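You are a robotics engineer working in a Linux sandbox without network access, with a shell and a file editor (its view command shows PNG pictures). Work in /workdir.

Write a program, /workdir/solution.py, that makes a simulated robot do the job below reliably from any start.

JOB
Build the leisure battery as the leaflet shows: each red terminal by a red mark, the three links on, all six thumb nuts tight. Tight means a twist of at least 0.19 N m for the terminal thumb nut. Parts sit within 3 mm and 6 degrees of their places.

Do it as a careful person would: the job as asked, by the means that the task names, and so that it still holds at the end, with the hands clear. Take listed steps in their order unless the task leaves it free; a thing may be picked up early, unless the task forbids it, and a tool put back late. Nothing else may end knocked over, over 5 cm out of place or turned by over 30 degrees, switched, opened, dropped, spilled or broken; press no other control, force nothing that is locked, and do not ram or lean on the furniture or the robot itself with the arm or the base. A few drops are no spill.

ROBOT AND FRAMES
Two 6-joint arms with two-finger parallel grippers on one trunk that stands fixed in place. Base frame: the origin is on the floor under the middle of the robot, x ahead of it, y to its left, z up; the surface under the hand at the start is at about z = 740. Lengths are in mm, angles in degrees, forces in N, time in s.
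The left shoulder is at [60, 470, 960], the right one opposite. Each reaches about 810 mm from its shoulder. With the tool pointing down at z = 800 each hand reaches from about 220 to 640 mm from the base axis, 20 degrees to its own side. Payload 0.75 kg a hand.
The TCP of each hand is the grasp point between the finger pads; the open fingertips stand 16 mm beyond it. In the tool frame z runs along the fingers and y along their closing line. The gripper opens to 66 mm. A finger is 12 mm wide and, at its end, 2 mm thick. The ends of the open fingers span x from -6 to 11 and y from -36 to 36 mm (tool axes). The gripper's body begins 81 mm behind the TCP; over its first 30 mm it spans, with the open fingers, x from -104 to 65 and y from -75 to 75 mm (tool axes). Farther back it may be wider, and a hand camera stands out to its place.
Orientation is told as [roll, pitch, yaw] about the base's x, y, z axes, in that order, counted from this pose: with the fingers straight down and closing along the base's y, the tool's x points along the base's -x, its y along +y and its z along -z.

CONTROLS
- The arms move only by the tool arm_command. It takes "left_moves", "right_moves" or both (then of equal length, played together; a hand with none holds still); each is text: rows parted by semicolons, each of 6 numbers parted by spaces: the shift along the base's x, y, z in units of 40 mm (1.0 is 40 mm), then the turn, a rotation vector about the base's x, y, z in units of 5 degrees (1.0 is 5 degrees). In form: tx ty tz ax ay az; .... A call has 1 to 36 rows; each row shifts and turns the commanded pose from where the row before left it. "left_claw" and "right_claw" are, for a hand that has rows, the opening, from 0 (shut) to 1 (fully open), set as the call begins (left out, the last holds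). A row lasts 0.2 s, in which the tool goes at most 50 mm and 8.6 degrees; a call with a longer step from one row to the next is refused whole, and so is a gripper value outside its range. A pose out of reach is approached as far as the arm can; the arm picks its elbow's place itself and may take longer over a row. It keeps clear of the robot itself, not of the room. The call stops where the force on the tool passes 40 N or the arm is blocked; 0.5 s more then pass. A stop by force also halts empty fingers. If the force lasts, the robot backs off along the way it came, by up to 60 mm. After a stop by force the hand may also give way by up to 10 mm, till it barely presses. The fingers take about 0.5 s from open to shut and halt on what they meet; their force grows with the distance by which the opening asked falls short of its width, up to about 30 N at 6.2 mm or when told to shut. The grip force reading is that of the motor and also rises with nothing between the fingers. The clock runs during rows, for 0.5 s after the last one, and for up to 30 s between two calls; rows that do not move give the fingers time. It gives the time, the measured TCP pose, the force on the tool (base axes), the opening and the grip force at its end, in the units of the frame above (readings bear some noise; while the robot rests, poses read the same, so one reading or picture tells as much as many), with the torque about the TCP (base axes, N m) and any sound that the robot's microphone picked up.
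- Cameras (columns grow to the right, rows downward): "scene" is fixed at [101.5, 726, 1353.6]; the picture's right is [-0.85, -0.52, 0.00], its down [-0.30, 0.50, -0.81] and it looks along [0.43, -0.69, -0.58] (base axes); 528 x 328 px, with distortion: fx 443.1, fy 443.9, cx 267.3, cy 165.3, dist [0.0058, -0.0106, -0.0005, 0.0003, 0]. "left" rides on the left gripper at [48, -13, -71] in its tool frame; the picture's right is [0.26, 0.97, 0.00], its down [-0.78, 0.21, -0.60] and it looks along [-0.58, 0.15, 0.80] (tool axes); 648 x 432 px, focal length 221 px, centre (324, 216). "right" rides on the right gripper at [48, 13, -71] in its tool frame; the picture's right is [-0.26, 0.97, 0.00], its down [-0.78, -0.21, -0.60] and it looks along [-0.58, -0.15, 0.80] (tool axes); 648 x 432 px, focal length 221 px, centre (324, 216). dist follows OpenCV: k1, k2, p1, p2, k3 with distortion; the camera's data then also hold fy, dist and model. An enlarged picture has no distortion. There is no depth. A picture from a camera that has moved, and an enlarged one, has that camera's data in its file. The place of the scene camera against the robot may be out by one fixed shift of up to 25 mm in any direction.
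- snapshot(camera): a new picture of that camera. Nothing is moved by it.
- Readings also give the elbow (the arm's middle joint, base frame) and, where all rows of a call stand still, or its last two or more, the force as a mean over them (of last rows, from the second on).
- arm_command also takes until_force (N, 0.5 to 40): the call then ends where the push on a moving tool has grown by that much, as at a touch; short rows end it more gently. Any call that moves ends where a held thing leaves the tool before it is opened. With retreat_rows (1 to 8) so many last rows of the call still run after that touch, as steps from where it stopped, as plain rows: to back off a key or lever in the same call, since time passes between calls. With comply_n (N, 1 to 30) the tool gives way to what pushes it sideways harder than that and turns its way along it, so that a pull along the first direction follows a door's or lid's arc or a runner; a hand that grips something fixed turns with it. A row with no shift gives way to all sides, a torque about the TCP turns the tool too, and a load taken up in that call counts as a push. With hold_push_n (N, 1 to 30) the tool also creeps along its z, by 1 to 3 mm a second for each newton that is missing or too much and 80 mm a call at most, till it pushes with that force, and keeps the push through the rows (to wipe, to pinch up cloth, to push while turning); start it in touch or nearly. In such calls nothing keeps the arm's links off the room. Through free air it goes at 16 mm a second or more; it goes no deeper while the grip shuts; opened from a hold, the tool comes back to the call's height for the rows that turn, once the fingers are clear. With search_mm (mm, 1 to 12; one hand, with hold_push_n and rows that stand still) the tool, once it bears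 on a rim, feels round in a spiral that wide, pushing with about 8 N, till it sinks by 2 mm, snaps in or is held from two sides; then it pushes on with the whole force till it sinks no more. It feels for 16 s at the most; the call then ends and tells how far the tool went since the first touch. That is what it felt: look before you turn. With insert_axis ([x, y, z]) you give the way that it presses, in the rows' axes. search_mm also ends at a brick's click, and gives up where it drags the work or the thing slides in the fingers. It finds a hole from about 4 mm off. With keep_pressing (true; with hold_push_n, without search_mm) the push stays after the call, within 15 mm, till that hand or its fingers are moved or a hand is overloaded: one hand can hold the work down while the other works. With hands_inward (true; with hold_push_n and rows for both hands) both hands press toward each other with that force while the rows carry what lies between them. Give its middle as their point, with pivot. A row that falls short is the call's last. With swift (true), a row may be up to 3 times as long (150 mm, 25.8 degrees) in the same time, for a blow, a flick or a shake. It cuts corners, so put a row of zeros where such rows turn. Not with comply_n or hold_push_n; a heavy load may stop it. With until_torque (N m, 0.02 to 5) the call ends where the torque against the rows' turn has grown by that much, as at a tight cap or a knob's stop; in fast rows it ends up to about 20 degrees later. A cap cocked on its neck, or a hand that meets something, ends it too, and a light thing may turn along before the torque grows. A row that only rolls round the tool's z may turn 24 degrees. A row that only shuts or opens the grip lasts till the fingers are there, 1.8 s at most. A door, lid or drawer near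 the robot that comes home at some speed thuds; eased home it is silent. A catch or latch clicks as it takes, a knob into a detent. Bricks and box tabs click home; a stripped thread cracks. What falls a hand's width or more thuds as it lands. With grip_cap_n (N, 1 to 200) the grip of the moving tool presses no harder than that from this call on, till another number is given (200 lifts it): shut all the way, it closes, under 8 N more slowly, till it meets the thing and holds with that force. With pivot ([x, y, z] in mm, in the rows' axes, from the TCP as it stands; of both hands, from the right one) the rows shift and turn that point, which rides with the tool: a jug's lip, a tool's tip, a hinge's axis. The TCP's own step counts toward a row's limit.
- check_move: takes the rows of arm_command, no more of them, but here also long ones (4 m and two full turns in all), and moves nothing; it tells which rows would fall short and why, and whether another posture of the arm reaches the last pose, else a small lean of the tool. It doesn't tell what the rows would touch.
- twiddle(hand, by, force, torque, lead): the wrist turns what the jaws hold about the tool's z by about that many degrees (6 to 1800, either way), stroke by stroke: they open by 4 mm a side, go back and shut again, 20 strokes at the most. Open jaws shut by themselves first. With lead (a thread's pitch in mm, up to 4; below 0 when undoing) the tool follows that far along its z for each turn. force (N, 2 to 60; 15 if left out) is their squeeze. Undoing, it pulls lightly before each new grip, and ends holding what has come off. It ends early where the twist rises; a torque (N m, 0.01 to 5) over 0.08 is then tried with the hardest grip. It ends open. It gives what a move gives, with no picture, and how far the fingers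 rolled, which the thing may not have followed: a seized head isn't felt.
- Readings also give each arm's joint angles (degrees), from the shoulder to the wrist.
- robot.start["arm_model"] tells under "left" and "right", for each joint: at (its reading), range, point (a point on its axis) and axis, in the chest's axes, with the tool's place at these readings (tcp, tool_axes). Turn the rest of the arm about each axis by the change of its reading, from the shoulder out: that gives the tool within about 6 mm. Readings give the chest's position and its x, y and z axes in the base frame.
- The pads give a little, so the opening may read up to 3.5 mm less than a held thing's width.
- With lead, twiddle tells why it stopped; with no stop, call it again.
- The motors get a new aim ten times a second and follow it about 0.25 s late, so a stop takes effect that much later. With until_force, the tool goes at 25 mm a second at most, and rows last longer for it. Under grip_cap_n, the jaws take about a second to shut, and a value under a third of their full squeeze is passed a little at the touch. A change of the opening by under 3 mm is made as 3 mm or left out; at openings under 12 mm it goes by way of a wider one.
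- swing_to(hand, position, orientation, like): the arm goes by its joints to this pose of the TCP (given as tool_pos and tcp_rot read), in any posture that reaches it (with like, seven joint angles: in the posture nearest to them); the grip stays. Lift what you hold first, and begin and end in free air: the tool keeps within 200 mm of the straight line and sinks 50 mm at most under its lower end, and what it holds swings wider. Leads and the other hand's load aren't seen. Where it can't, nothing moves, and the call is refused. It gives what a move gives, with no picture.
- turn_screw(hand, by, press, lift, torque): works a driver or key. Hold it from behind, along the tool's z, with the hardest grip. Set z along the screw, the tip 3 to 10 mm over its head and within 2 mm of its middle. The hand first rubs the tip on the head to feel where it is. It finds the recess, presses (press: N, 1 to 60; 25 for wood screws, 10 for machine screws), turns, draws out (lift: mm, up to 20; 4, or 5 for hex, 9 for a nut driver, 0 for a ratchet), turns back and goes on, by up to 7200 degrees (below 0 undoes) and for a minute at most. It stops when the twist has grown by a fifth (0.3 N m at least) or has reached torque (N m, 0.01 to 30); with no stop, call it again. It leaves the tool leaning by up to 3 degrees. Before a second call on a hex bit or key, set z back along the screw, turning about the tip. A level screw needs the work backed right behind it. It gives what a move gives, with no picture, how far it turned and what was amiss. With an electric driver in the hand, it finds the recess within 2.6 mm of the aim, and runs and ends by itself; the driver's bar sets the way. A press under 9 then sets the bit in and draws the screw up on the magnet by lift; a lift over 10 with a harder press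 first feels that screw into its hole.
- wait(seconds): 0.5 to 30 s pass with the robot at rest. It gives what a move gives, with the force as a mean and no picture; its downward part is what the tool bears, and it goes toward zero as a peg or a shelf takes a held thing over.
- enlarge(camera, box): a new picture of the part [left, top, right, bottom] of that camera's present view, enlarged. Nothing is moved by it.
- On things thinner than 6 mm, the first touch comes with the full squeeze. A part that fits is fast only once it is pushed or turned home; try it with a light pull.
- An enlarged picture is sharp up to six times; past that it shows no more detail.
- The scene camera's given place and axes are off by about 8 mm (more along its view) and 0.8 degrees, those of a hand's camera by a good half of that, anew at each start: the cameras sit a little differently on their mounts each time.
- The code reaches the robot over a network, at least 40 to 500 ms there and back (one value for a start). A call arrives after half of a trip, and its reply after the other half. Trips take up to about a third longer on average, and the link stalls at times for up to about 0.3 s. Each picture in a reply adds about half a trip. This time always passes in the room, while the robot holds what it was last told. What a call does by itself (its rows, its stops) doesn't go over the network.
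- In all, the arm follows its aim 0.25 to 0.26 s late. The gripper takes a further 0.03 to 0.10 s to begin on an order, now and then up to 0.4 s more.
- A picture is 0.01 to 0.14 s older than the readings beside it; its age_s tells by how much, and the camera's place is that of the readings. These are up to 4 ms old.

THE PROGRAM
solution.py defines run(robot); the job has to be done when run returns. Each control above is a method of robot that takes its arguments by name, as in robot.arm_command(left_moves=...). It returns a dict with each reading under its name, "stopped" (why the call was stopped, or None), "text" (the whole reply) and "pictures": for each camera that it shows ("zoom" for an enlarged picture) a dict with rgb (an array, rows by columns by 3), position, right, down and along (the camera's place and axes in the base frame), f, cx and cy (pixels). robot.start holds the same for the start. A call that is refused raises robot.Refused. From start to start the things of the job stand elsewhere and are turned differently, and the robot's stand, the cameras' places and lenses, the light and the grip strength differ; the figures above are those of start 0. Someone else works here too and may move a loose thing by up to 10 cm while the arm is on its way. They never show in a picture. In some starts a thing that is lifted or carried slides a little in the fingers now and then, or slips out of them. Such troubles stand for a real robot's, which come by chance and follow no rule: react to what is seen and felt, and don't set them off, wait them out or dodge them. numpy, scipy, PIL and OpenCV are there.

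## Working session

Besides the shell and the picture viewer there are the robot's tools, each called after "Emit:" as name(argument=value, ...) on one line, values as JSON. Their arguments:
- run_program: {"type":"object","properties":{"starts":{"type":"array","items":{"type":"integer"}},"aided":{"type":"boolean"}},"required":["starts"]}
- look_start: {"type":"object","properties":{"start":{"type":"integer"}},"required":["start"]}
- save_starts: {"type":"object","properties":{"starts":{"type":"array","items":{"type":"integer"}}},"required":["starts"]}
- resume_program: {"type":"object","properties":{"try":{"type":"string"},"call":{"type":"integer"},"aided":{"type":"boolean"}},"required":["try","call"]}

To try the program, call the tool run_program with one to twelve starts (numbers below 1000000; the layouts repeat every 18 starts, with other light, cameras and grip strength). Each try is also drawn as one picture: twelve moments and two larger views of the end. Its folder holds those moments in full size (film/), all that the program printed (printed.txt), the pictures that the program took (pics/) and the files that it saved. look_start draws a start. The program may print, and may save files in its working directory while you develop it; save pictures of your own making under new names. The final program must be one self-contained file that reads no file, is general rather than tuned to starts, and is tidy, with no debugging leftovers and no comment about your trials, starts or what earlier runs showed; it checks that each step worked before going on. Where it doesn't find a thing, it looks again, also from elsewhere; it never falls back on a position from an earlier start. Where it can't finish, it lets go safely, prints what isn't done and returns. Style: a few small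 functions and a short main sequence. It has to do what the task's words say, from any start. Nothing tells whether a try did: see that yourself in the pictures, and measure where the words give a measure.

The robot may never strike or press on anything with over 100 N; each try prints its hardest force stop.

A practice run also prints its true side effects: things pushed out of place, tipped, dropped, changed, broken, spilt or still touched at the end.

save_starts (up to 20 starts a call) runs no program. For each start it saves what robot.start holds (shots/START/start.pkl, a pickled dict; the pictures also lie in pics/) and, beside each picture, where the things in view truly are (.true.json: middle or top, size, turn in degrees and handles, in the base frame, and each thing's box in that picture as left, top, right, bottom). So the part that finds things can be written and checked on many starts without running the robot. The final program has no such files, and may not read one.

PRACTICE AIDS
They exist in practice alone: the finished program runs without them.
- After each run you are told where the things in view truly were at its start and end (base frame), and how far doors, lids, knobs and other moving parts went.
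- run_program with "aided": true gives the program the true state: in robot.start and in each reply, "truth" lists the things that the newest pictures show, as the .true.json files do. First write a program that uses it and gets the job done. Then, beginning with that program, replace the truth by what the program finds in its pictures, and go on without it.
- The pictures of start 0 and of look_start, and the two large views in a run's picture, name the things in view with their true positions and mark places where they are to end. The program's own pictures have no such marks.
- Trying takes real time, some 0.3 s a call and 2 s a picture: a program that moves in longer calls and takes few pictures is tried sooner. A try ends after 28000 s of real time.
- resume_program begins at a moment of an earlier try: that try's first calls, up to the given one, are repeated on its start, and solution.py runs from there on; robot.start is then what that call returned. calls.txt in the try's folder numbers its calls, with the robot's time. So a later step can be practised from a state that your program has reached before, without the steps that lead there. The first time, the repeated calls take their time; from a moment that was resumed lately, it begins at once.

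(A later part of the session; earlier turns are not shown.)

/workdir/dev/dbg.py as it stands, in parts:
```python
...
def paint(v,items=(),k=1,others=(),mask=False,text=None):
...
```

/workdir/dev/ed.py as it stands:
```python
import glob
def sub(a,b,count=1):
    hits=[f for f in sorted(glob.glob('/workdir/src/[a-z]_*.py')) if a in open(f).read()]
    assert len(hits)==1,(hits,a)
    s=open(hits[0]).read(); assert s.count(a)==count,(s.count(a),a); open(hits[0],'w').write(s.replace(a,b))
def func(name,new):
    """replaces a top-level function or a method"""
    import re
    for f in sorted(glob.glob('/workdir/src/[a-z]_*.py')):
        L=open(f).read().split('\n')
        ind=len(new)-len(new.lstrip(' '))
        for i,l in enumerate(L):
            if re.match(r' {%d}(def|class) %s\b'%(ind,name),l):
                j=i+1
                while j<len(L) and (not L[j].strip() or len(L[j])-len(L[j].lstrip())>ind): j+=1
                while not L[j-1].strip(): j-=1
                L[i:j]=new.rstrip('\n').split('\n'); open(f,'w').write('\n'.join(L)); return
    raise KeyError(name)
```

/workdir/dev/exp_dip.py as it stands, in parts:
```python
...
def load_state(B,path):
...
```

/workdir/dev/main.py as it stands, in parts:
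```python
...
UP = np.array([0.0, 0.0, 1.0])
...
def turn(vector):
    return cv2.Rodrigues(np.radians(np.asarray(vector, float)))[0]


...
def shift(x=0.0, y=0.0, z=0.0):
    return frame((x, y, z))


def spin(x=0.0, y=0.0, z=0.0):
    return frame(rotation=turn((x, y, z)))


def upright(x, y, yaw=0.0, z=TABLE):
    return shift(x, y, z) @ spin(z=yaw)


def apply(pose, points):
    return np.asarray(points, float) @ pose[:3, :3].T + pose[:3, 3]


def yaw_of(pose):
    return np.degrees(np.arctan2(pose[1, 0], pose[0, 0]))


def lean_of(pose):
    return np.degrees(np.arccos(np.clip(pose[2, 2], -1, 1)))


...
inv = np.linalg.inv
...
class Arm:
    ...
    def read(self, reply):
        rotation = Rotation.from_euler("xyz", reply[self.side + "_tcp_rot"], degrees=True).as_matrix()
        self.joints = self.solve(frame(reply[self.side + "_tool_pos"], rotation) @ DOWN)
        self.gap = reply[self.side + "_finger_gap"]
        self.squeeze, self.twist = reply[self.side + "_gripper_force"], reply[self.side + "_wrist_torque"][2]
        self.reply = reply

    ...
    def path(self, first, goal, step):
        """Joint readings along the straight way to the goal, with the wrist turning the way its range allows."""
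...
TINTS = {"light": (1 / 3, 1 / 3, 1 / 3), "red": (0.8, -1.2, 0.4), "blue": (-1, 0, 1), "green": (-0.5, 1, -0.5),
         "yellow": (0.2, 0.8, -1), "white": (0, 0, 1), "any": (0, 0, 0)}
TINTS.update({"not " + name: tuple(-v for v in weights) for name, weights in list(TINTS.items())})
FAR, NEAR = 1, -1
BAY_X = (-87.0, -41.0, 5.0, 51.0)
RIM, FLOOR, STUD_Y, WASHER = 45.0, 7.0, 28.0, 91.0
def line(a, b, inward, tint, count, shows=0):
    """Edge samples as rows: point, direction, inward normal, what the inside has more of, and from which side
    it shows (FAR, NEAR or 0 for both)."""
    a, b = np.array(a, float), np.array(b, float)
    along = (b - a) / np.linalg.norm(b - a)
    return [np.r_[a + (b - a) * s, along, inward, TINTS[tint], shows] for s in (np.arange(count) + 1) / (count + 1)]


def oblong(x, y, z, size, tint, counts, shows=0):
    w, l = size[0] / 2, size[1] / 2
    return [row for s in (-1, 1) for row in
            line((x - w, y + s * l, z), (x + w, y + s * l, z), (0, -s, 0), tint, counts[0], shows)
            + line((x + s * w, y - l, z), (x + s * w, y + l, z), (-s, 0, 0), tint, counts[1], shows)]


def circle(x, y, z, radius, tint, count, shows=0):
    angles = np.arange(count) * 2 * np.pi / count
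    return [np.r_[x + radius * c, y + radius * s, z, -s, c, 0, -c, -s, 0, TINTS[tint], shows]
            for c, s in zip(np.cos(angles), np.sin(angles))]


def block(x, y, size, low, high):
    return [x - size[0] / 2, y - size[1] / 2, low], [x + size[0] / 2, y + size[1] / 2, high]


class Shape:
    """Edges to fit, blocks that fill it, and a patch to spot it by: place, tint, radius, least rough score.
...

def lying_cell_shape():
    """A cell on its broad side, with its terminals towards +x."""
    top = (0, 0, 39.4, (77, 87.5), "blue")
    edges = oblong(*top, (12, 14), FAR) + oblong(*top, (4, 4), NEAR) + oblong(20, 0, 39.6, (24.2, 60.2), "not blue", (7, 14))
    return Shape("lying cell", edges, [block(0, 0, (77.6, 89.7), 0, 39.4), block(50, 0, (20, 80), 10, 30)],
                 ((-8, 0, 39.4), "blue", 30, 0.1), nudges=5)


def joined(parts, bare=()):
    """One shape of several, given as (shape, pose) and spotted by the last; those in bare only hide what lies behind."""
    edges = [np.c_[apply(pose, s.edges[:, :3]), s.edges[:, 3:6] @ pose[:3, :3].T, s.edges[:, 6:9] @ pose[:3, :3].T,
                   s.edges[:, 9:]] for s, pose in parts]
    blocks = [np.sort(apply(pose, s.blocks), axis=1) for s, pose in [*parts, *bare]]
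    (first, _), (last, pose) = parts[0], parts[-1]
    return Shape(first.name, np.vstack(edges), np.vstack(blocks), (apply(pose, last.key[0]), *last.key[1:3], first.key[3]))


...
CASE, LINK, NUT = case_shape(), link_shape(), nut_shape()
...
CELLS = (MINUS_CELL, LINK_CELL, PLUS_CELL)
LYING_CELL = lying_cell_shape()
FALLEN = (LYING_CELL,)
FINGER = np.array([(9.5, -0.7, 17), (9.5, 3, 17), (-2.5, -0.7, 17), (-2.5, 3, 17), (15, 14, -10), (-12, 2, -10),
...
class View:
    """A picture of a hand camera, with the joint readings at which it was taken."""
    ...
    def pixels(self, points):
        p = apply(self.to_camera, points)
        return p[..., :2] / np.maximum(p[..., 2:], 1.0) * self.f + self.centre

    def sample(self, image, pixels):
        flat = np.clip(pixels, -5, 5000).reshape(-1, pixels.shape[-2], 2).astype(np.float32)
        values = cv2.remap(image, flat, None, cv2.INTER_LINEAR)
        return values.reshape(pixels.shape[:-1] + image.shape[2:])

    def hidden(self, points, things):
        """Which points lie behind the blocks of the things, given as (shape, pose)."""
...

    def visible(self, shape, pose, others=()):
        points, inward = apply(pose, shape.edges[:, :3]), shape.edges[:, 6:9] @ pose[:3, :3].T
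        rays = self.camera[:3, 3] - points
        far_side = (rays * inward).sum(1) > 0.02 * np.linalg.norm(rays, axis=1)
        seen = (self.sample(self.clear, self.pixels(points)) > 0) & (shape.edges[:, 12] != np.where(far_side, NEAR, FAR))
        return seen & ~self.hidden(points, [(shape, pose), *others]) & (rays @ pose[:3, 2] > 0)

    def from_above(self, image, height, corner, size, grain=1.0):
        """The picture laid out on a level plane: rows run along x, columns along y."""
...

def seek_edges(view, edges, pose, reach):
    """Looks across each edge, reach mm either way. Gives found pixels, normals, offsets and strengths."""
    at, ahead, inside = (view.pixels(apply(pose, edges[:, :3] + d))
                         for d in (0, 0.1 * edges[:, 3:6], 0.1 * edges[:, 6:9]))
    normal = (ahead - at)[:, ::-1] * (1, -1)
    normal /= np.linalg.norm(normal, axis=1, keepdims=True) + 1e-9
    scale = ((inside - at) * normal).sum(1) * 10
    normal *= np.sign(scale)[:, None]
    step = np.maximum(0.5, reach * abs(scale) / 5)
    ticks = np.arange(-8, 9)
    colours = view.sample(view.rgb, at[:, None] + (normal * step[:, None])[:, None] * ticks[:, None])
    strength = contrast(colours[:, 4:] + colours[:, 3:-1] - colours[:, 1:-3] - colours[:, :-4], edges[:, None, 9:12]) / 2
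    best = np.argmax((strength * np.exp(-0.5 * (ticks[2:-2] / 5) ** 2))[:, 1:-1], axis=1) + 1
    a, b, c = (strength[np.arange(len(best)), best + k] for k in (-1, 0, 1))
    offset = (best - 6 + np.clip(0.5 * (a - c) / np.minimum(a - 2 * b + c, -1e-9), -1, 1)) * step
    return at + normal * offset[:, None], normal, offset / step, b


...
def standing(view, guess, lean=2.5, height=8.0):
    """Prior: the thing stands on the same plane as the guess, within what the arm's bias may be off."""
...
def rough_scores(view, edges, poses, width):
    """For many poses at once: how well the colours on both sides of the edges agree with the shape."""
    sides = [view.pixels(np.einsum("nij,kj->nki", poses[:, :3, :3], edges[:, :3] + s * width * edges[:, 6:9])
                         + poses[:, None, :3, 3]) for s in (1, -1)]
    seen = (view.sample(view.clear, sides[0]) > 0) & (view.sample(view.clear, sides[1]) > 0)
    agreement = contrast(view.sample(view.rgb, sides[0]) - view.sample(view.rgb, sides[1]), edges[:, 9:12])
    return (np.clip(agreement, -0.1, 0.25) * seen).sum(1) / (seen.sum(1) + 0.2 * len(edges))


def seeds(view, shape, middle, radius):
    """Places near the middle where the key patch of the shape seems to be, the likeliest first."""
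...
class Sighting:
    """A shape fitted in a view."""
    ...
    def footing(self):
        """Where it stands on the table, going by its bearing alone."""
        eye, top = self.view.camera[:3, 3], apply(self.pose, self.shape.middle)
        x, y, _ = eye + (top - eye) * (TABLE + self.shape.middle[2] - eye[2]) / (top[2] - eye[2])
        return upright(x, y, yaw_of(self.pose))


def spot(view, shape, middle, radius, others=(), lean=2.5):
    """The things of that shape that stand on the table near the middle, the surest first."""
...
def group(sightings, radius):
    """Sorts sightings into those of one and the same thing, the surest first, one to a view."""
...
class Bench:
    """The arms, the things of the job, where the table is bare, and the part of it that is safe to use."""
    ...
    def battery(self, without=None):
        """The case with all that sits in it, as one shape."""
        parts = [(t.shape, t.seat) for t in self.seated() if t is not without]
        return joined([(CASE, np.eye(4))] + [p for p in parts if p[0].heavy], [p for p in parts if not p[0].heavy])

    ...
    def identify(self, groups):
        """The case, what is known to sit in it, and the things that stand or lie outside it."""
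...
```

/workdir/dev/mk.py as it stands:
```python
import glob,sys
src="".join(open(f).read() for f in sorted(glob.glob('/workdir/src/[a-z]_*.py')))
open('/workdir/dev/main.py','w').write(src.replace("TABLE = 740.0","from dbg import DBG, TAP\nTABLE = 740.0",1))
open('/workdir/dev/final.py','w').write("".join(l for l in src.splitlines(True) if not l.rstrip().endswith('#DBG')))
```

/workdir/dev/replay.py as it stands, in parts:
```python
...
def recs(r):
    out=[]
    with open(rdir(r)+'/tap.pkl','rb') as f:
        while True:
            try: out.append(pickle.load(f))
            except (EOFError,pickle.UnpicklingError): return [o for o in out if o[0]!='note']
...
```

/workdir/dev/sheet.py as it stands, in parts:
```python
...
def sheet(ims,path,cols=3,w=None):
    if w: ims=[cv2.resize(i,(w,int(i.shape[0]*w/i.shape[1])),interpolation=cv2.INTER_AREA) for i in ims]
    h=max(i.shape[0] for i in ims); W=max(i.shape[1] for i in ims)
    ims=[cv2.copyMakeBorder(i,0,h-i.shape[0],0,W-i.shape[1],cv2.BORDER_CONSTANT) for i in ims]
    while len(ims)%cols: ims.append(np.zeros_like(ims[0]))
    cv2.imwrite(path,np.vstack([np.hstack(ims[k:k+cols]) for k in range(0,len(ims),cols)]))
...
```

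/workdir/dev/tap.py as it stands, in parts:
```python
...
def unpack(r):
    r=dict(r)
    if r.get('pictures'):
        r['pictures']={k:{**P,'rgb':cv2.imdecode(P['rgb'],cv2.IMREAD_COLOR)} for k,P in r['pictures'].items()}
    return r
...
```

View /workdir/tmp/s.png

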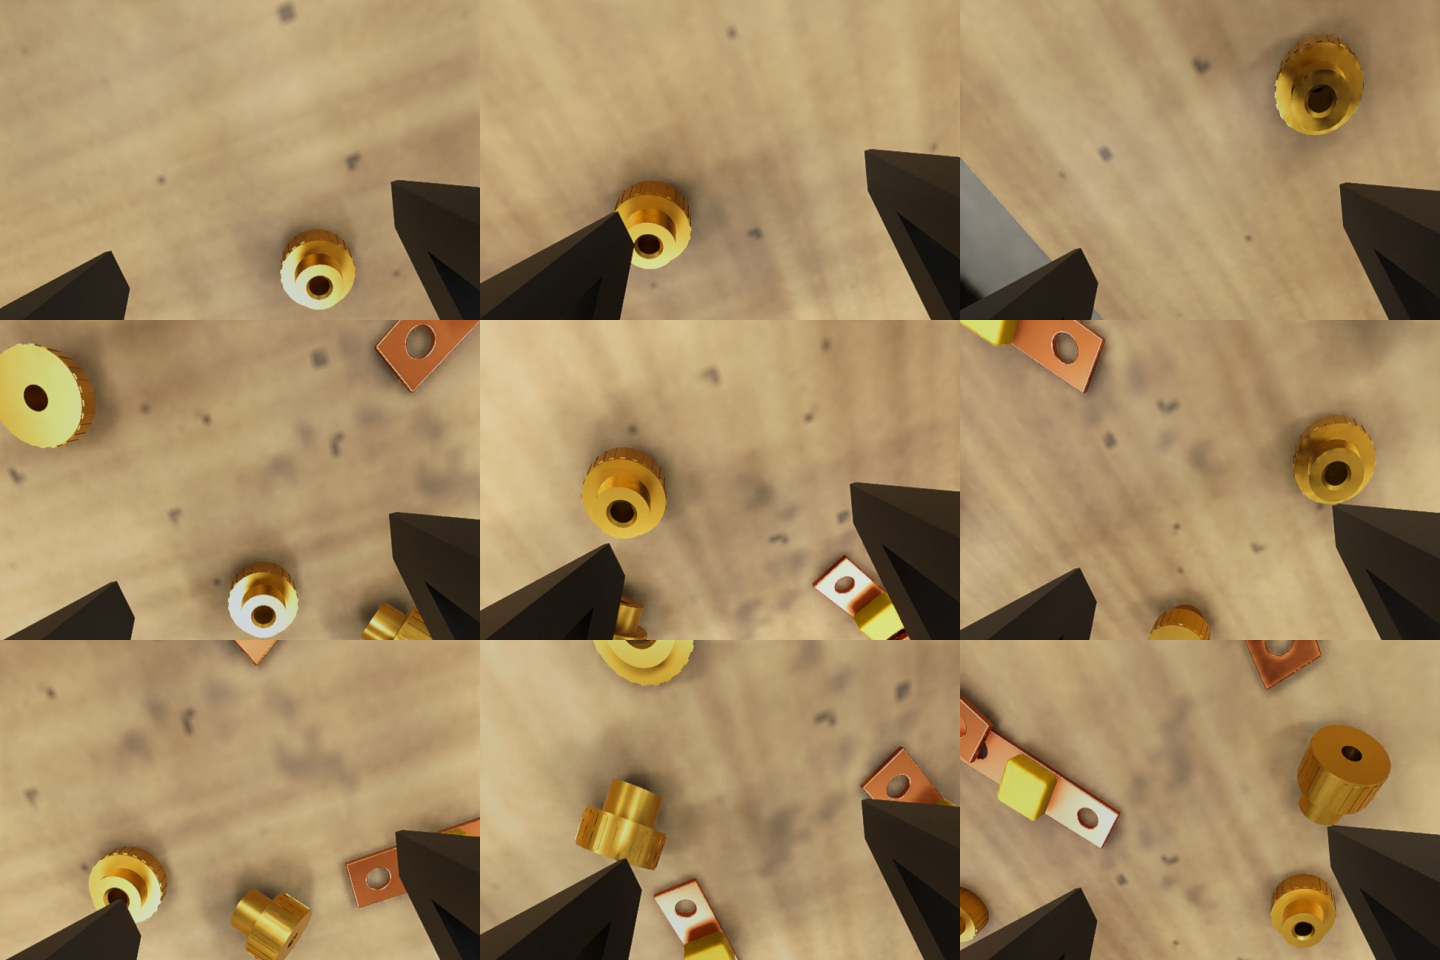

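```bash
cd /workdir/dev; python3 - <<'E'
from ed import *
func('line','''def line(a, b, inward, tint, count, face=BOTH):
    """Edge samples as rows: point, direction, inward normal, the face that ends there and what the inside has more of.
    An edge with a face counts only where it is part of the outline: an upper face's on the far side, and so on."""
    a, b = np.array(a, float), np.array(b, float)
    along = (b - a) / np.linalg.norm(b - a)
    return [np.r_[a + (b - a) * s, along, inward, face, TINTS[tint]] for s in (np.arange(count) + 1) / (count + 1)]
''')
func('oblong','''def oblong(x, y, z, size, tint, counts, face=BOTH):
    w, l = size[0] / 2, size[1] / 2
    return [row for s in (-1, 1) for row in
            line((x - w, y + s * l, z), (x + w, y + s * l, z), (0, -s, 0), tint, counts[0], face)
            + line((x + s * w, y - l, z), (x + s * w, y + l, z), (-s, 0, 0), tint, counts[1], face)]
''')
func('circle','''def circle(x, y, z, radius, tint, count, face=BOTH):
    angles = np.arange(count) * 2 * np.pi / count
    return [np.r_[x + radius * c, y + radius * s, z, -s, c, 0, -c, -s, 0, face, TINTS[tint]]
            for c, s in zip(np.cos(angles), np.sin(angles))]


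def moved(edges, pose):
    edges = np.array(edges)
    return np.c_[apply(pose, edges[:, :3]), (edges[:, 3:12].reshape(-1, 3) @ pose[:3, :3].T).reshape(-1, 9), edges[:, 12:]]


def drum(radius, low, high, tint, count):
    """The outline of an upright cylinder's side and upper end."""
    side = line((radius, 0, low), (radius, 0, high), turn((0, 0, 8))[:, 0] * -1, tint, 4, turn((0, 0, -8))[:, 0])
    return np.vstack([circle(0, 0, high, radius, tint, count, FAR), *(moved(side, spin(z=a)) for a in range(0, 360, 16))])
''')
sub("FAR, NEAR = 1, -1\n","FAR, NEAR, BOTH = UP, -UP, 0 * UP\n")
sub('''    edges = [np.c_[apply(pose, s.edges[:, :3]), s.edges[:, 3:6] @ pose[:3, :3].T, s.edges[:, 6:9] @ pose[:3, :3].T,
                   s.edges[:, 9:]] for s, pose in parts]
''','''    edges = [moved(s.edges, pose) for s, pose in parts]
''')
func('visible','''    def visible(self, shape, pose, others=()):
        edges = moved(shape.edges, pose)
        points, inward, faces = edges[:, :3], edges[:, 6:9], edges[:, 9:12]
        rays = self.camera[:3, 3] - points
        outlined = ((rays * inward).sum(1) > 0.02 * np.linalg.norm(rays, axis=1)) == ((rays * faces).sum(1) > 0)
        seen = (self.sample(self.clear, self.pixels(points)) > 0) & (outlined | ~faces.any(1))
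        return seen & ~self.hidden(points, [(shape, pose), *others]) & (rays @ pose[:3, 2] > 0)
''')
sub("edges[:, None, 9:12]) / 2","edges[:, None, 12:]) / 2")
sub("view.sample(view.rgb, sides[1]), edges[:, 9:12])","view.sample(view.rgb, sides[1]), edges[:, 12:])")
sub('''def lying_cell_shape():''','''def upturned_nut_shape():
    edges = circle(0, 0, 11, 12.55, "any", 32, FAR) + circle(0, 0, 0, 12.55, "any", 32, NEAR)
    edges += circle(0, 0, 22, 7.5, "any", 16) + circle(0, 0, 21.2, 3.3, "not light", 16)
    return Shape("upturned nut", edges, [block(0, 0, (17, 17), 0, 11), block(0, 0, (12, 12), 0, 21.2)],
                 ((0, 0, 22), "not light", 3.2, 0.07), 1)


def lying_nut_shape(name, tilt):
    """A nut on its side, with its head towards +x."""
    pose = shift(z=max(12.5 * np.sin(np.radians(tilt)) + 5.5 * np.cos(np.radians(tilt)), 12.5)) @ spin(y=tilt) @ shift(z=-16.5)
    edges = np.vstack([drum(12.5, 11, 22, "not white", 28), circle(0, 0, 11, 12.5, "not white", 20, NEAR),
                       moved(drum(7.5, -8, 0, "not white", 16), spin(y=180))])
    return Shape(name, moved(edges, pose), [block(0, 0, (7, 18), 4, 22), block(-9, 0, (9, 10), 4, 14)],
                 ((-3, 0, 12), "not white", 11, 0.04), nudges=2)


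def lying_cell_shape():''')
sub("FALLEN = (LYING_CELL,)","""UPTURNED_NUT, LYING_NUT, LEANING_NUT = upturned_nut_shape(), lying_nut_shape("lying nut", 90), lying_nut_shape("leaning nut", 66)
FALLEN = (LYING_CELL, UPTURNED_NUT, LYING_NUT, LEANING_NUT)""")
E
python3 mk.py; grep -n "self.middle\|\.middle" ../src/*.py | cut -c1-170
cat > tfall.py <<'E'
"""tfall.py RUN state from to [shapes] : spots shapes in recorded survey pictures and lists the groups"""
import sys; sys.path[:0]=['/workdir/dev']
from replay import *
from main import *
from exp_dip import load_state
import time,dbg
from sheet import sheet
np.set_printoptions(precision=1,suppress=True,linewidth=200)
def views(run,state,a,b):
    R=recs(run)
    class Rb: start=R[0][2]
    B=Bench(Rb); load_state(B,state); V=[]
    for n in range(a,min(b,len(R))):
        if R[n][0] in('snapshot','enlarge'):
            side=R[n][1]['camera']; arm=getattr(B,side); arm.bias=arm.usual_bias
            m=max(k for k in range(n) if R[k][0] in ('arm_command','start')); arm.read(R[m][2])
            V.append(View(arm,list(unpack(R[n][2])['pictures'].values())[0])); V[-1].n=n
    return B,V,R
if __name__=='__main__':
    B,V,R=views(sys.argv[1],sys.argv[2],int(sys.argv[3]),int(sys.argv[4])); S=[]
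    for shape in (B.battery(),*CELLS,LINK,NUT,*FALLEN):
        if len(sys.argv)>5 and shape.kind not in sys.argv[5]: continue
        t=time.time(); S+=[s for v in V for s in spot(v,shape,(420,v.camera[1,3]),380)]; print(shape.name,'%.1fs'%(time.time()-t),end='; ')
    print(len(V))
    G=group(S,15)
    for g in G: print(g[0].footing[:2,3],'%.0f'%yaw_of(g[0].footing),' | '.join('%s %.2f/%d'%(s.shape.name,s.share,s.count) for s in g[:6]))
    print([(t.shape.name,t.pose[:2,3].round().tolist()) for t in B.identify(G) if t.shape in FALLEN])
E
python3 tfall.py 34 ../runs/033_start7/ov/0142_state.pkl 0 68 nut; head -5 ../runs/034_start7/calls.txt; python3 - <<'E'
from replay import *
R=recs(34); print([(n,r[0][0]) for n,r in enumerate(R) if r[0] in('snapshot','enlarge')])
E
```

```text
../src/b_shapes.py:56:        self.middle = self.edges[:, :3].mean(0) * UP
../src/c_vision.py:183:        eye, top = self.view.camera[:3, 3], apply(self.pose, self.shape.middle)
../src/c_vision.py:184:        x, y, _ = eye + (top - eye) * (TABLE + self.shape.middle[2] - eye[2]) / (top[2] - eye[2])
../src/e_hands.py:153:    view = look(arm, apply(arm.pose @ arm.hold, 1.5 * outline(thing.shape) + thing.shape.middle))
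../src/g_build.py:34:    return apply(error, part.shape.middle) - part.shape.middle
nut 3.7s; upturned nut 4.5s; lying nut 33.5s; leaning nut 22.4s; 29
[ 416.  -297.6] 0 nut 1.00/60 | nut 1.00/60 | nut 1.00/60 | nut 1.00/60 | nut 1.00/60 | nut 1.00/60
[ 480.1 -393.9] 6 nut 0.97/60 | upturned nut 0.91/57 | nut 0.85/60 | upturned nut 0.84/63 | upturned nut 0.84/58 | nut 0.83/60
[ 498.  -256.5] 0 upturned nut 0.92/64 | upturned nut 0.90/60 | upturned nut 0.88/59 | upturned nut 0.90/50 | upturned nut 0.84/64 | upturned nut 0.84/63
[ 344.2 -198.5] 1 nut 0.90/60 | upturned nut 0.78/64 | upturned nut 0.80/49
[]
1 3.1 s arm_command
2 6.1 s arm_command
3 7.5 s arm_command
4 8.0 s snapshot
5 8.4 s enlarge
[(2, 's'), (3, 'e'), (5, 's'), (6, 'e'), (8, 's'), (9, 'e'), (11, 's'), (12, 'e'), (15, 's'), (16, 'e'), (18, 's'), (19, 'e'), (21, 's'), (22, 'e'), (24, 's'), (25, 'e'), (27, 's'), (28, 'e'), (30, 's'), (31, 'e'), (35, 'e'), (38, 'e'), (42, 'e'), (46, 'e'), (49, 'e'), (53, 'e'), (57, 'e'), (61, 'e'), (64, 'e'), (68, 'e'), (71, 'e'), (74, 'e')]
```

```bash
cd /workdir/dev; cat > tn.py <<'E'
from tfall import *
B,V,R=views('34','../runs/033_start7/ov/0142_state.pkl',0,75); ims=[]
for v in V:
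  for shape,at in ((LEANING_NUT,(525,-212)),(LYING_NUT,(640,-190)),(UPTURNED_NUT,(345,-198))):
    p=v.pixels(np.array([[*at,750.]]))
    if not v.sample(v.clear,p)[0]: continue
    sd=seeds(v,shape,at,25); allsd=seeds(v,shape,(420,v.camera[1,3]),380)
    poses=np.array([upright(at[0]+x,at[1]+y,a) for x in range(-12,13,2) for y in range(-12,13,2) for a in range(0,shape.turns,10)])
    sc=rough_scores(v,shape.edges[::3],poses,2.2); g=poses[np.argmax(sc)]
    s=Sighting(v,shape,fit(v,shape,g,standing(v,g),np.array([2.5,1.6,1,.6,.4])*2.2))
    print(v.n,shape.name,'seeds',len(sd),len(allsd),[ (q-apply(g,shape.key[0])[:2]).round().tolist() for q in sd[:1]],'rough %.3f share %.2f/%d'%(sc.max(),s.share,s.count),s.footing[:2,3],round(yaw_of(s.pose)),round(lean_of(s.pose),1),round(s.pose[2,3]-740))
    if shape is not UPTURNED_NUT or v.n in (9,12,35):
        c=v.pixels(apply(s.pose,[[0,0,12]]))[0]; r=int(v.f*24/s.in_camera[2,3]); k=max(1,int(round(120/r)))
        im=dbg.paint(v,[(shape,s.pose)],k=k); im=cv2.getRectSubPix(im,(2*r*k,2*r*k),tuple((c*k).tolist())); im=cv2.resize(im,(240,240)); cv2.putText(im,'%d %.2f'%(v.n,s.share),(4,16),0,.5,(255,0,0),1); ims.append(im)
sheet(ims[:24],'/workdir/tmp/s.png',6)
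E
python3 tn.py
```

```text
2 leaning nut seeds 2 30 [[-16.0, -2.0]] rough 0.094 share 0.70/23 [ 525.1 -213.5] -168 0.3 2
2 lying nut seeds 1 30 [[-1.0, 0.0]] rough 0.108 share 0.72/43 [ 638.2 -192.3] 165 0.7 -3
5 leaning nut seeds 1 30 [[3.0, -2.0]] rough 0.118 share 0.59/39 [ 511.8 -203.3] 176 1.1 -8
5 lying nut seeds 1 30 [[-8.0, 2.0]] rough 0.090 share 0.73/44 [ 641.9 -189.3] 16 0.5 -4
5 upturned nut seeds 4 30 [[-0.0, -2.0]] rough 0.128 share 0.56/64 [ 344.7 -199.4] 0 0.7 -1
6 upturned nut seeds 6 30 [[-0.0, 0.0]] rough 0.165 share 0.77/64 [ 344.8 -199.5] 0 1.3 6
8 leaning nut seeds 1 30 [[-9.0, 6.0]] rough 0.101 share 0.67/46 [ 523.5 -211.4] 168 0.8 -3
8 lying nut seeds 1 30 [[-0.0, 9.0]] rough 0.063 share 0.52/42 [ 632.6 -197.4] -72 0.5 -3
8 upturned nut seeds 7 30 [[-0.0, 2.0]] rough 0.183 share 0.75/64 [ 344.4 -200.3] -1 1.8 -1
9 leaning nut seeds 1 30 [[-8.0, 7.0]] rough 0.115 share 0.33/45 [ 523.6 -210.3] 153 0.2 2
9 upturned nut seeds 7 30 [[-0.0, 2.0]] rough 0.188 share 0.72/64 [ 344.5 -200.1] 0 3.5 1
11 leaning nut seeds 1 30 [[1.0, -4.0]] rough 0.091 share 0.29/48 [ 512.  -204.3] -170 1.0 -5
12 leaning nut seeds 1 30 [[-4.0, -0.0]] rough 0.088 share 0.49/53 [ 524.5 -213.8] -97 2.9 -16
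15 upturned nut seeds 4 30 [[-0.0, -0.0]] rough 0.157 share 0.75/59 [ 345.  -197.2] 0 1.2 4
16 upturned nut seeds 4 30 [[-0.0, -2.0]] rough 0.158 share 0.94/33 [ 344.9 -197.6] 0 1.8 4
21 leaning nut seeds 1 30 [[1.0, -3.0]] rough 0.128 share 0.68/40 [ 511.8 -202.4] 164 0.8 -6
21 lying nut seeds 1 30 [[-6.0, 4.0]] rough 0.101 share 0.64/45 [ 640.3 -192.2] -6 1.1 -8
21 upturned nut seeds 6 30 [[-1.0, 0.0]] rough 0.143 share 0.57/63 [ 344.6 -200. ] 0 0.3 0
24 leaning nut seeds 1 30 [[-8.0, 7.0]] rough 0.103 share 0.63/43 [ 522.9 -212.1] 162 0.9 -5
24 upturned nut seeds 7 30 [[1.0, 2.0]] rough 0.184 share 0.73/64 [ 343.8 -200.5] -4 2.0 0
25 leaning nut seeds 1 30 [[1.0, -4.0]] rough 0.120 share 0.24/45 [ 511.3 -203.2] 171 1.0 -7
25 upturned nut seeds 8 30 [[1.0, 2.0]] rough 0.196 share 0.47/64 [ 343.7 -200.4] -5 2.5 1
27 leaning nut seeds 1 30 [[3.0, -2.0]] rough 0.083 share 0.29/48 [ 510.4 -206.3] -165 1.0 -8
27 lying nut seeds 1 30 [[-7.0, -4.0]] rough 0.080 share 0.74/50 [ 635.9 -192.2] -169 0.6 -2
28 leaning nut seeds 1 30 [[-9.0, 2.0]] rough 0.096 share 0.42/48 [ 523.3 -213.1] 178 2.0 -7
28 lying nut seeds 1 30 [[-20.0, 4.0]] rough 0.089 share 0.52/23 [ 652.4 -198.1] -1 0.1 0
30 leaning nut seeds 1 30 [[-3.0, -2.0]] rough 0.117 share 0.45/44 [ 533.  -222.4] -95 3.0 -19
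30 lying nut seeds 1 30 [[-5.0, -5.0]] rough 0.104 share 0.58/48 [ 635.9 -191.8] -159 0.9 -5
31 leaning nut seeds 1 27 [[-3.0, 1.0]] rough 0.109 share 0.37/46 [ 533.8 -223.9] -90 0.1 1
31 lying nut seeds 1 27 [[-5.0, -5.0]] rough 0.099 share 0.33/52 [ 636.  -191.8] -162 0.8 -2
35 upturned nut seeds 6 8 [[-2.0, -1.0]] rough 0.168 share 0.77/64 [ 345.4 -199.4] 0 2.5 4
38 upturned nut seeds 4 6 [[-0.0, -3.0]] rough 0.156 share 0.80/49 [ 344.1 -199.7] 0 2.6 2
42 upturned nut seeds 2 6 [[-1.0, -2.0]] rough 0.140 share 0.71/65 [ 344.1 -200.4] 0 1.4 2
46 leaning nut seeds 1 5 [[-3.0, 9.0]] rough 0.060 share 0.37/19 [ 513.6 -211. ] 150 0.5 2
57 leaning nut seeds 1 7 [[-6.0, 4.0]] rough 0.096 share 0.39/38 [ 523.8 -212.8] 158 0.5 -1
61 leaning nut seeds 1 6 [[-4.0, -2.0]] rough 0.078 share 0.27/37 [ 524.6 -213.3] -103 0.6 -1
64 leaning nut seeds 1 8 [[4.0, 5.0]] rough 0.081 share 0.78/45 [ 527.9 -210.2] 46 0.8 2
68 upturned nut seeds 4 14 [[1.0, 1.0]] rough 0.156 share 0.43/63 [ 343.9 -201.6] 1 3.5 -10
74 upturned nut seeds 3 16 [[7.0, 24.0]] rough 0.134 share 1.00/27 [ 344.  -200.7] 0 2.2 2
```

View /workdir/tmp/s.png

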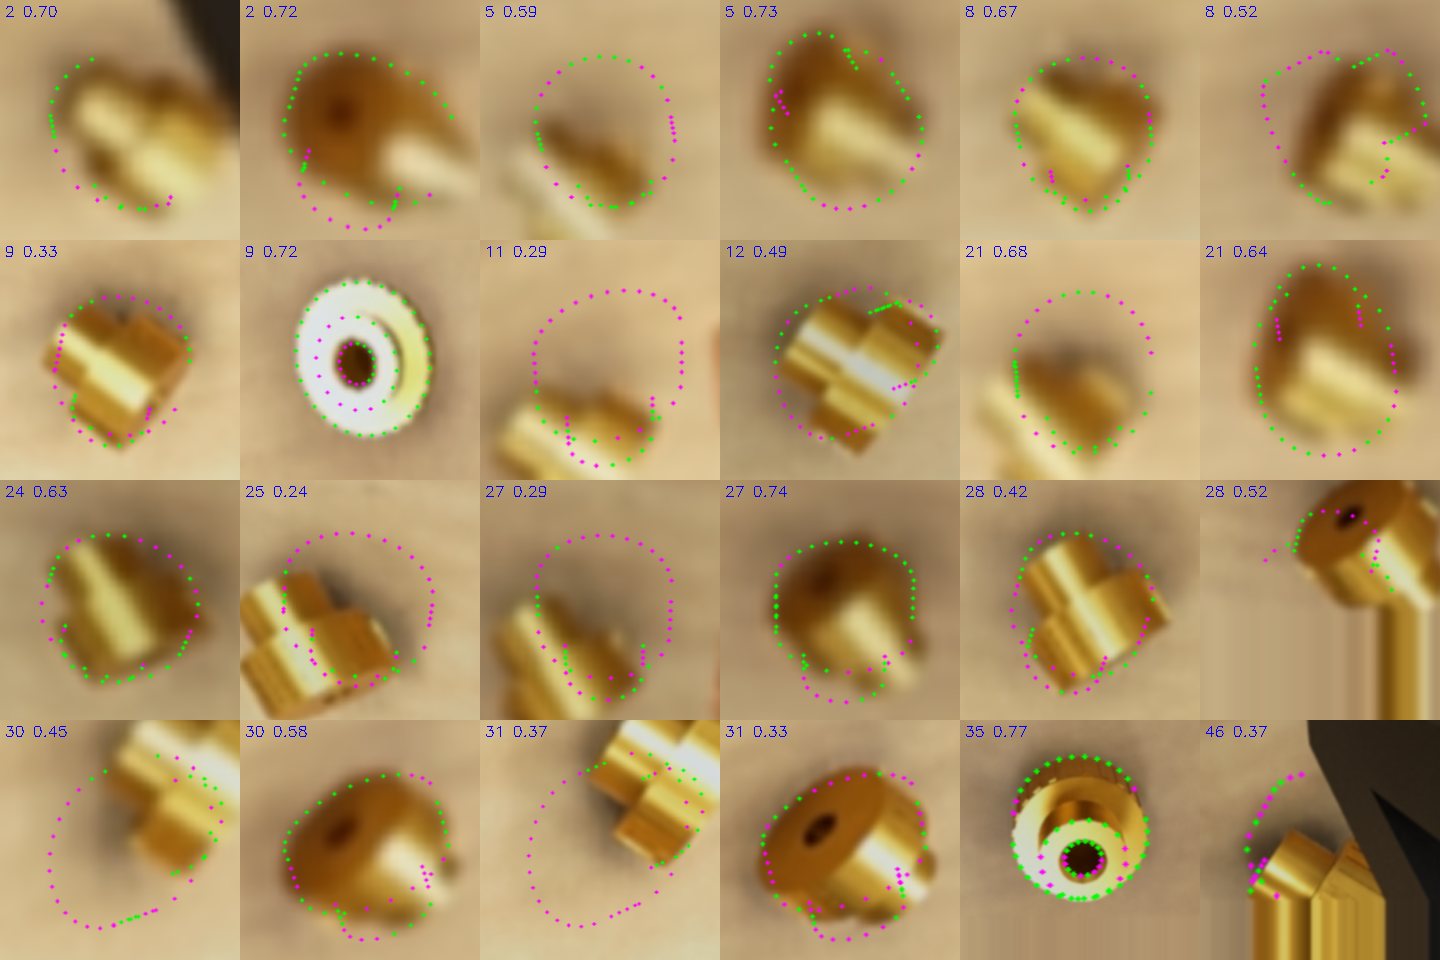

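```bash
cd /workdir/dev; python3 - <<'E'
from ed import *
func('visible','''    def outlined(self, edges, poses):
        """Which of the edges are turned so that they show, for one pose or many."""
        rays = inv(poses)[..., None, :3, :] @ self.camera[:, 3] - edges[:, :3]
        far_side = (rays * edges[:, 6:9]).sum(-1) > 0.02 * np.linalg.norm(rays, axis=-1)
        return ((far_side == ((rays * edges[:, 9:12]).sum(-1) > 0)) | ~edges[:, 9:12].any(1)) & (rays[..., 2] > 0)

    def visible(self, shape, pose, others=()):
        points = apply(pose, shape.edges[:, :3])
        seen = (self.sample(self.clear, self.pixels(points)) > 0) & self.outlined(shape.edges, pose)
        return seen & ~self.hidden(points, [(shape, pose), *others])
''')
sub('''    seen = (view.sample(view.clear, sides[0]) > 0) & (view.sample(view.clear, sides[1]) > 0)
''','''    shown = view.outlined(edges, poses)
    seen = shown & (view.sample(view.clear, sides[0]) > 0) & (view.sample(view.clear, sides[1]) > 0)
''')
sub("(seen.sum(1) + 0.2 * len(edges))","(seen.sum(1) + 0.2 * shown.sum(1) + 1e-9)")
sub("seen = shown &","seen = shown &")
s=open('../src/b_shapes.py').read().replace('drum(12.5, 11, 22, "not white", 28), circle(0, 0, 11, 12.5, "not white", 20, NEAR)','drum(12.5, 11, 22, "yellow", 36), circle(0, 0, 11, 12.5, "yellow", 28, NEAR)').replace('drum(7.5, -8, 0, "not white", 16)','drum(7, -8, 0, "yellow", 20)').replace('((-3, 0, 12), "not white", 11, 0.04)','((-3, 0, 12), "yellow", 11, 0.06)')
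open('../src/b_shapes.py','w').write(s)
E
python3 mk.py; python3 tn.py | grep -v upturned
```

```text
2 leaning nut seeds 1 25 [[0.0, -0.0]] rough 0.044 share 0.81/26 [ 527.4 -210.1] -169 0.4 2
2 lying nut seeds 1 25 [[-5.0, 6.0]] rough 0.026 share 0.43/42 [ 643.5 -187.6] 51 0.6 -6
5 leaning nut seeds 1 28 [[-5.0, 9.0]] rough 0.028 share 0.41/49 [ 527.4 -210. ] 158 1.2 -9
5 lying nut seeds 1 28 [[8.0, -4.0]] rough 0.035 share 0.74/58 [ 640.3 -189.2] -15 5.6 -51
8 leaning nut seeds 1 28 [[2.0, -2.0]] rough 0.056 share 0.58/52 [ 523.8 -211.9] 157 3.5 -19
8 lying nut seeds 1 28 [[4.0, 1.0]] rough 0.036 share 0.56/55 [ 639.3 -189.6] -150 3.3 -23
9 leaning nut seeds 1 11 [[-0.0, -2.0]] rough 0.079 share 0.42/52 [ 523.7 -211.1] 161 1.7 -9
11 leaning nut seeds 1 19 [[4.0, -1.0]] rough 0.049 share 0.53/57 [ 526. -212.] -88 1.7 -11
12 leaning nut seeds 1 12 [[2.0, -1.0]] rough 0.073 share 0.46/61 [ 525.4 -211.8] -176 2.1 -11
21 leaning nut seeds 1 30 [[-8.0, 7.0]] rough 0.050 share 0.57/47 [ 524.9 -212.2] 158 0.2 -3
21 lying nut seeds 1 30 [[7.0, -2.0]] rough 0.045 share 0.67/52 [ 638.5 -191. ] -160 4.0 -34
24 leaning nut seeds 1 30 [[1.0, -4.0]] rough 0.052 share 0.43/51 [ 521.3 -210.1] 154 1.7 -9
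25 leaning nut seeds 1 16 [[-1.0, 1.0]] rough 0.091 share 0.42/53 [ 522.9 -211.4] 159 0.4 -2
27 leaning nut seeds 1 17 [[2.0, -0.0]] rough 0.054 share 0.61/54 [ 523.2 -212.3] 172 2.3 -15
27 lying nut seeds 1 17 [[5.0, 4.0]] rough 0.039 share 0.45/58 [ 638.1 -191.4] -132 2.9 -18
28 leaning nut seeds 1 10 [[2.0, -1.0]] rough 0.086 share 0.47/57 [ 526.5 -213.4] -74 1.7 -13
28 lying nut seeds 1 10 [[10.0, -0.0]] rough 0.072 share 0.68/44 [ 636.3 -191.9] -137 0.3 0
30 leaning nut seeds 1 11 [[-1.0, 7.0]] rough 0.075 share 0.29/55 [ 531.7 -223.8] -98 0.0 -1
30 lying nut seeds 1 11 [[3.0, -3.0]] rough 0.052 share 0.65/54 [ 637.9 -191.1] -129 2.5 -17
31 leaning nut seeds 1 7 [[5.0, -3.0]] rough 0.098 share 0.40/58 [ 525.1 -211.9] -82 1.9 -11
31 lying nut seeds 1 7 [[2.0, -1.0]] rough 0.095 share 0.76/55 [ 637. -192.] -134 0.5 -3
46 leaning nut seeds 1 3 [[1.0, 4.0]] rough 0.111 share 0.38/16 [ 527.7 -214.3] -82 0.3 -1
57 leaning nut seeds 1 2 [[2.0, -2.0]] rough 0.103 share 0.47/47 [ 523.8 -212.4] 154 0.4 -3
61 leaning nut seeds 1 3 [[4.0, 3.0]] rough 0.106 share 0.48/52 [ 523.7 -211.8] 171 0.2 -6
64 leaning nut seeds 1 4 [[-0.0, -3.0]] rough 0.110 share 0.80/54 [ 527.8 -210.2] 46 0.3 2
```

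View /workdir/tmp/s.png

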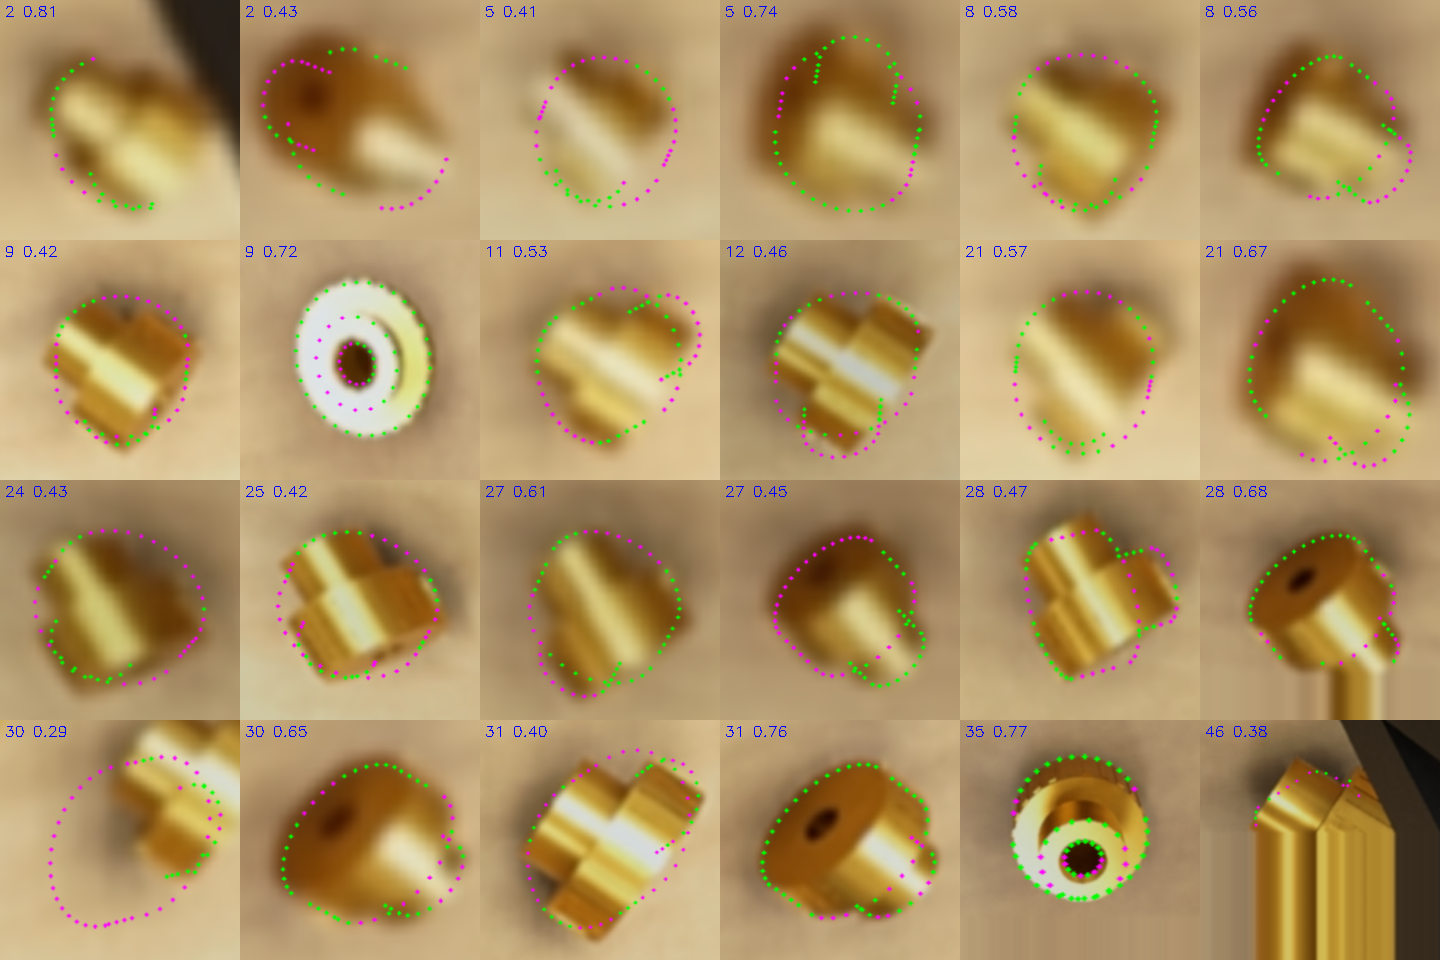

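```bash
cd /workdir/dev; python3 - <<'E'
from ed import *
sub('''def seek_edges(view''','''def across(edges):
    """The direction that leads from each edge into the thing."""
    way = edges[:, 6:9] - edges[:, 9:12]
    return way / np.linalg.norm(way, axis=1, keepdims=True)


def seek_edges(view''')
sub("0.1 * edges[:, 6:9]))","0.1 * across(edges)))")
sub("edges[:, :3] + s * width * edges[:, 6:9])","edges[:, :3] + s * width * across(edges))")
E
python3 mk.py; python3 tn.py | grep -v upturned
```

```text
2 leaning nut seeds 1 25 [[0.0, 0.0]] rough 0.041 share 0.85/26 [ 527.2 -210. ] -171 0.5 3
2 lying nut seeds 1 25 [[-2.0, 5.0]] rough 0.029 share 0.50/30 [ 641.4 -189.8] -25 0.4 -3
5 leaning nut seeds 1 28 [[-5.0, 9.0]] rough 0.027 share 0.39/49 [ 527.3 -210. ] 158 1.2 -9
5 lying nut seeds 1 28 [[5.0, -1.0]] rough 0.039 share 0.53/58 [ 638.  -189.7] 149 3.4 -29
8 leaning nut seeds 1 28 [[1.0, -3.0]] rough 0.060 share 0.73/56 [ 527.5 -209.9] 46 2.9 -17
8 lying nut seeds 1 28 [[4.0, 0.0]] rough 0.042 share 0.55/55 [ 639.4 -189.7] -146 3.1 -22
9 leaning nut seeds 1 11 [[1.0, -3.0]] rough 0.094 share 0.90/58 [ 527.4 -209.2] 47 2.0 -10
11 leaning nut seeds 1 19 [[3.0, -2.0]] rough 0.062 share 0.70/47 [ 528.8 -208.7] 45 1.4 -9
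12 leaning nut seeds 1 12 [[3.0, -2.0]] rough 0.090 share 0.76/51 [ 528.5 -208.2] 46 1.1 -5
21 leaning nut seeds 1 30 [[-4.0, 6.0]] rough 0.054 share 0.81/52 [ 527.6 -209.7] 50 2.1 -12
21 lying nut seeds 1 30 [[8.0, -3.0]] rough 0.051 share 0.79/56 [ 638.1 -191.1] -151 4.0 -34
24 leaning nut seeds 1 30 [[0.0, -4.0]] rough 0.057 share 0.59/54 [ 524.1 -214.8] -87 1.6 -11
25 leaning nut seeds 1 16 [[-0.0, 0.0]] rough 0.108 share 0.81/57 [ 526.3 -209.1] 49 1.4 -6
27 leaning nut seeds 1 17 [[2.0, -2.0]] rough 0.073 share 0.70/53 [ 527.1 -209.1] 47 1.3 -9
27 lying nut seeds 1 17 [[3.0, 2.0]] rough 0.043 share 0.45/58 [ 638.2 -191.3] -132 2.9 -18
28 leaning nut seeds 1 10 [[2.0, -2.0]] rough 0.124 share 0.72/53 [ 527.5 -209.1] 48 0.4 -4
28 lying nut seeds 1 10 [[10.0, -0.0]] rough 0.077 share 0.70/44 [ 636.3 -191.9] -138 0.2 0
30 leaning nut seeds 1 11 [[4.0, -2.0]] rough 0.080 share 0.74/50 [ 528.6 -208.9] 45 1.8 -12
30 lying nut seeds 1 11 [[3.0, -3.0]] rough 0.058 share 0.65/54 [ 637.9 -191.1] -129 2.5 -17
31 leaning nut seeds 1 7 [[3.0, -2.0]] rough 0.126 share 0.72/50 [ 527.5 -207.8] 46 1.0 -6
31 lying nut seeds 1 7 [[0.0, -1.0]] rough 0.105 share 0.71/59 [ 637. -192.] -132 0.6 -3
46 leaning nut seeds 1 3 [[-1.0, 7.0]] rough 0.127 share 0.88/16 [ 527.8 -209.1] 45 0.4 -1
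57 leaning nut seeds 1 2 [[2.0, -3.0]] rough 0.124 share 0.80/50 [ 527.6 -209.7] 47 1.3 2
61 leaning nut seeds 1 3 [[4.0, 4.0]] rough 0.135 share 0.71/52 [ 528.1 -210.1] 48 0.2 -1
64 leaning nut seeds 1 4 [[0.0, -3.0]] rough 0.110 share 0.80/54 [ 527.8 -210.2] 46 0.4 2
```

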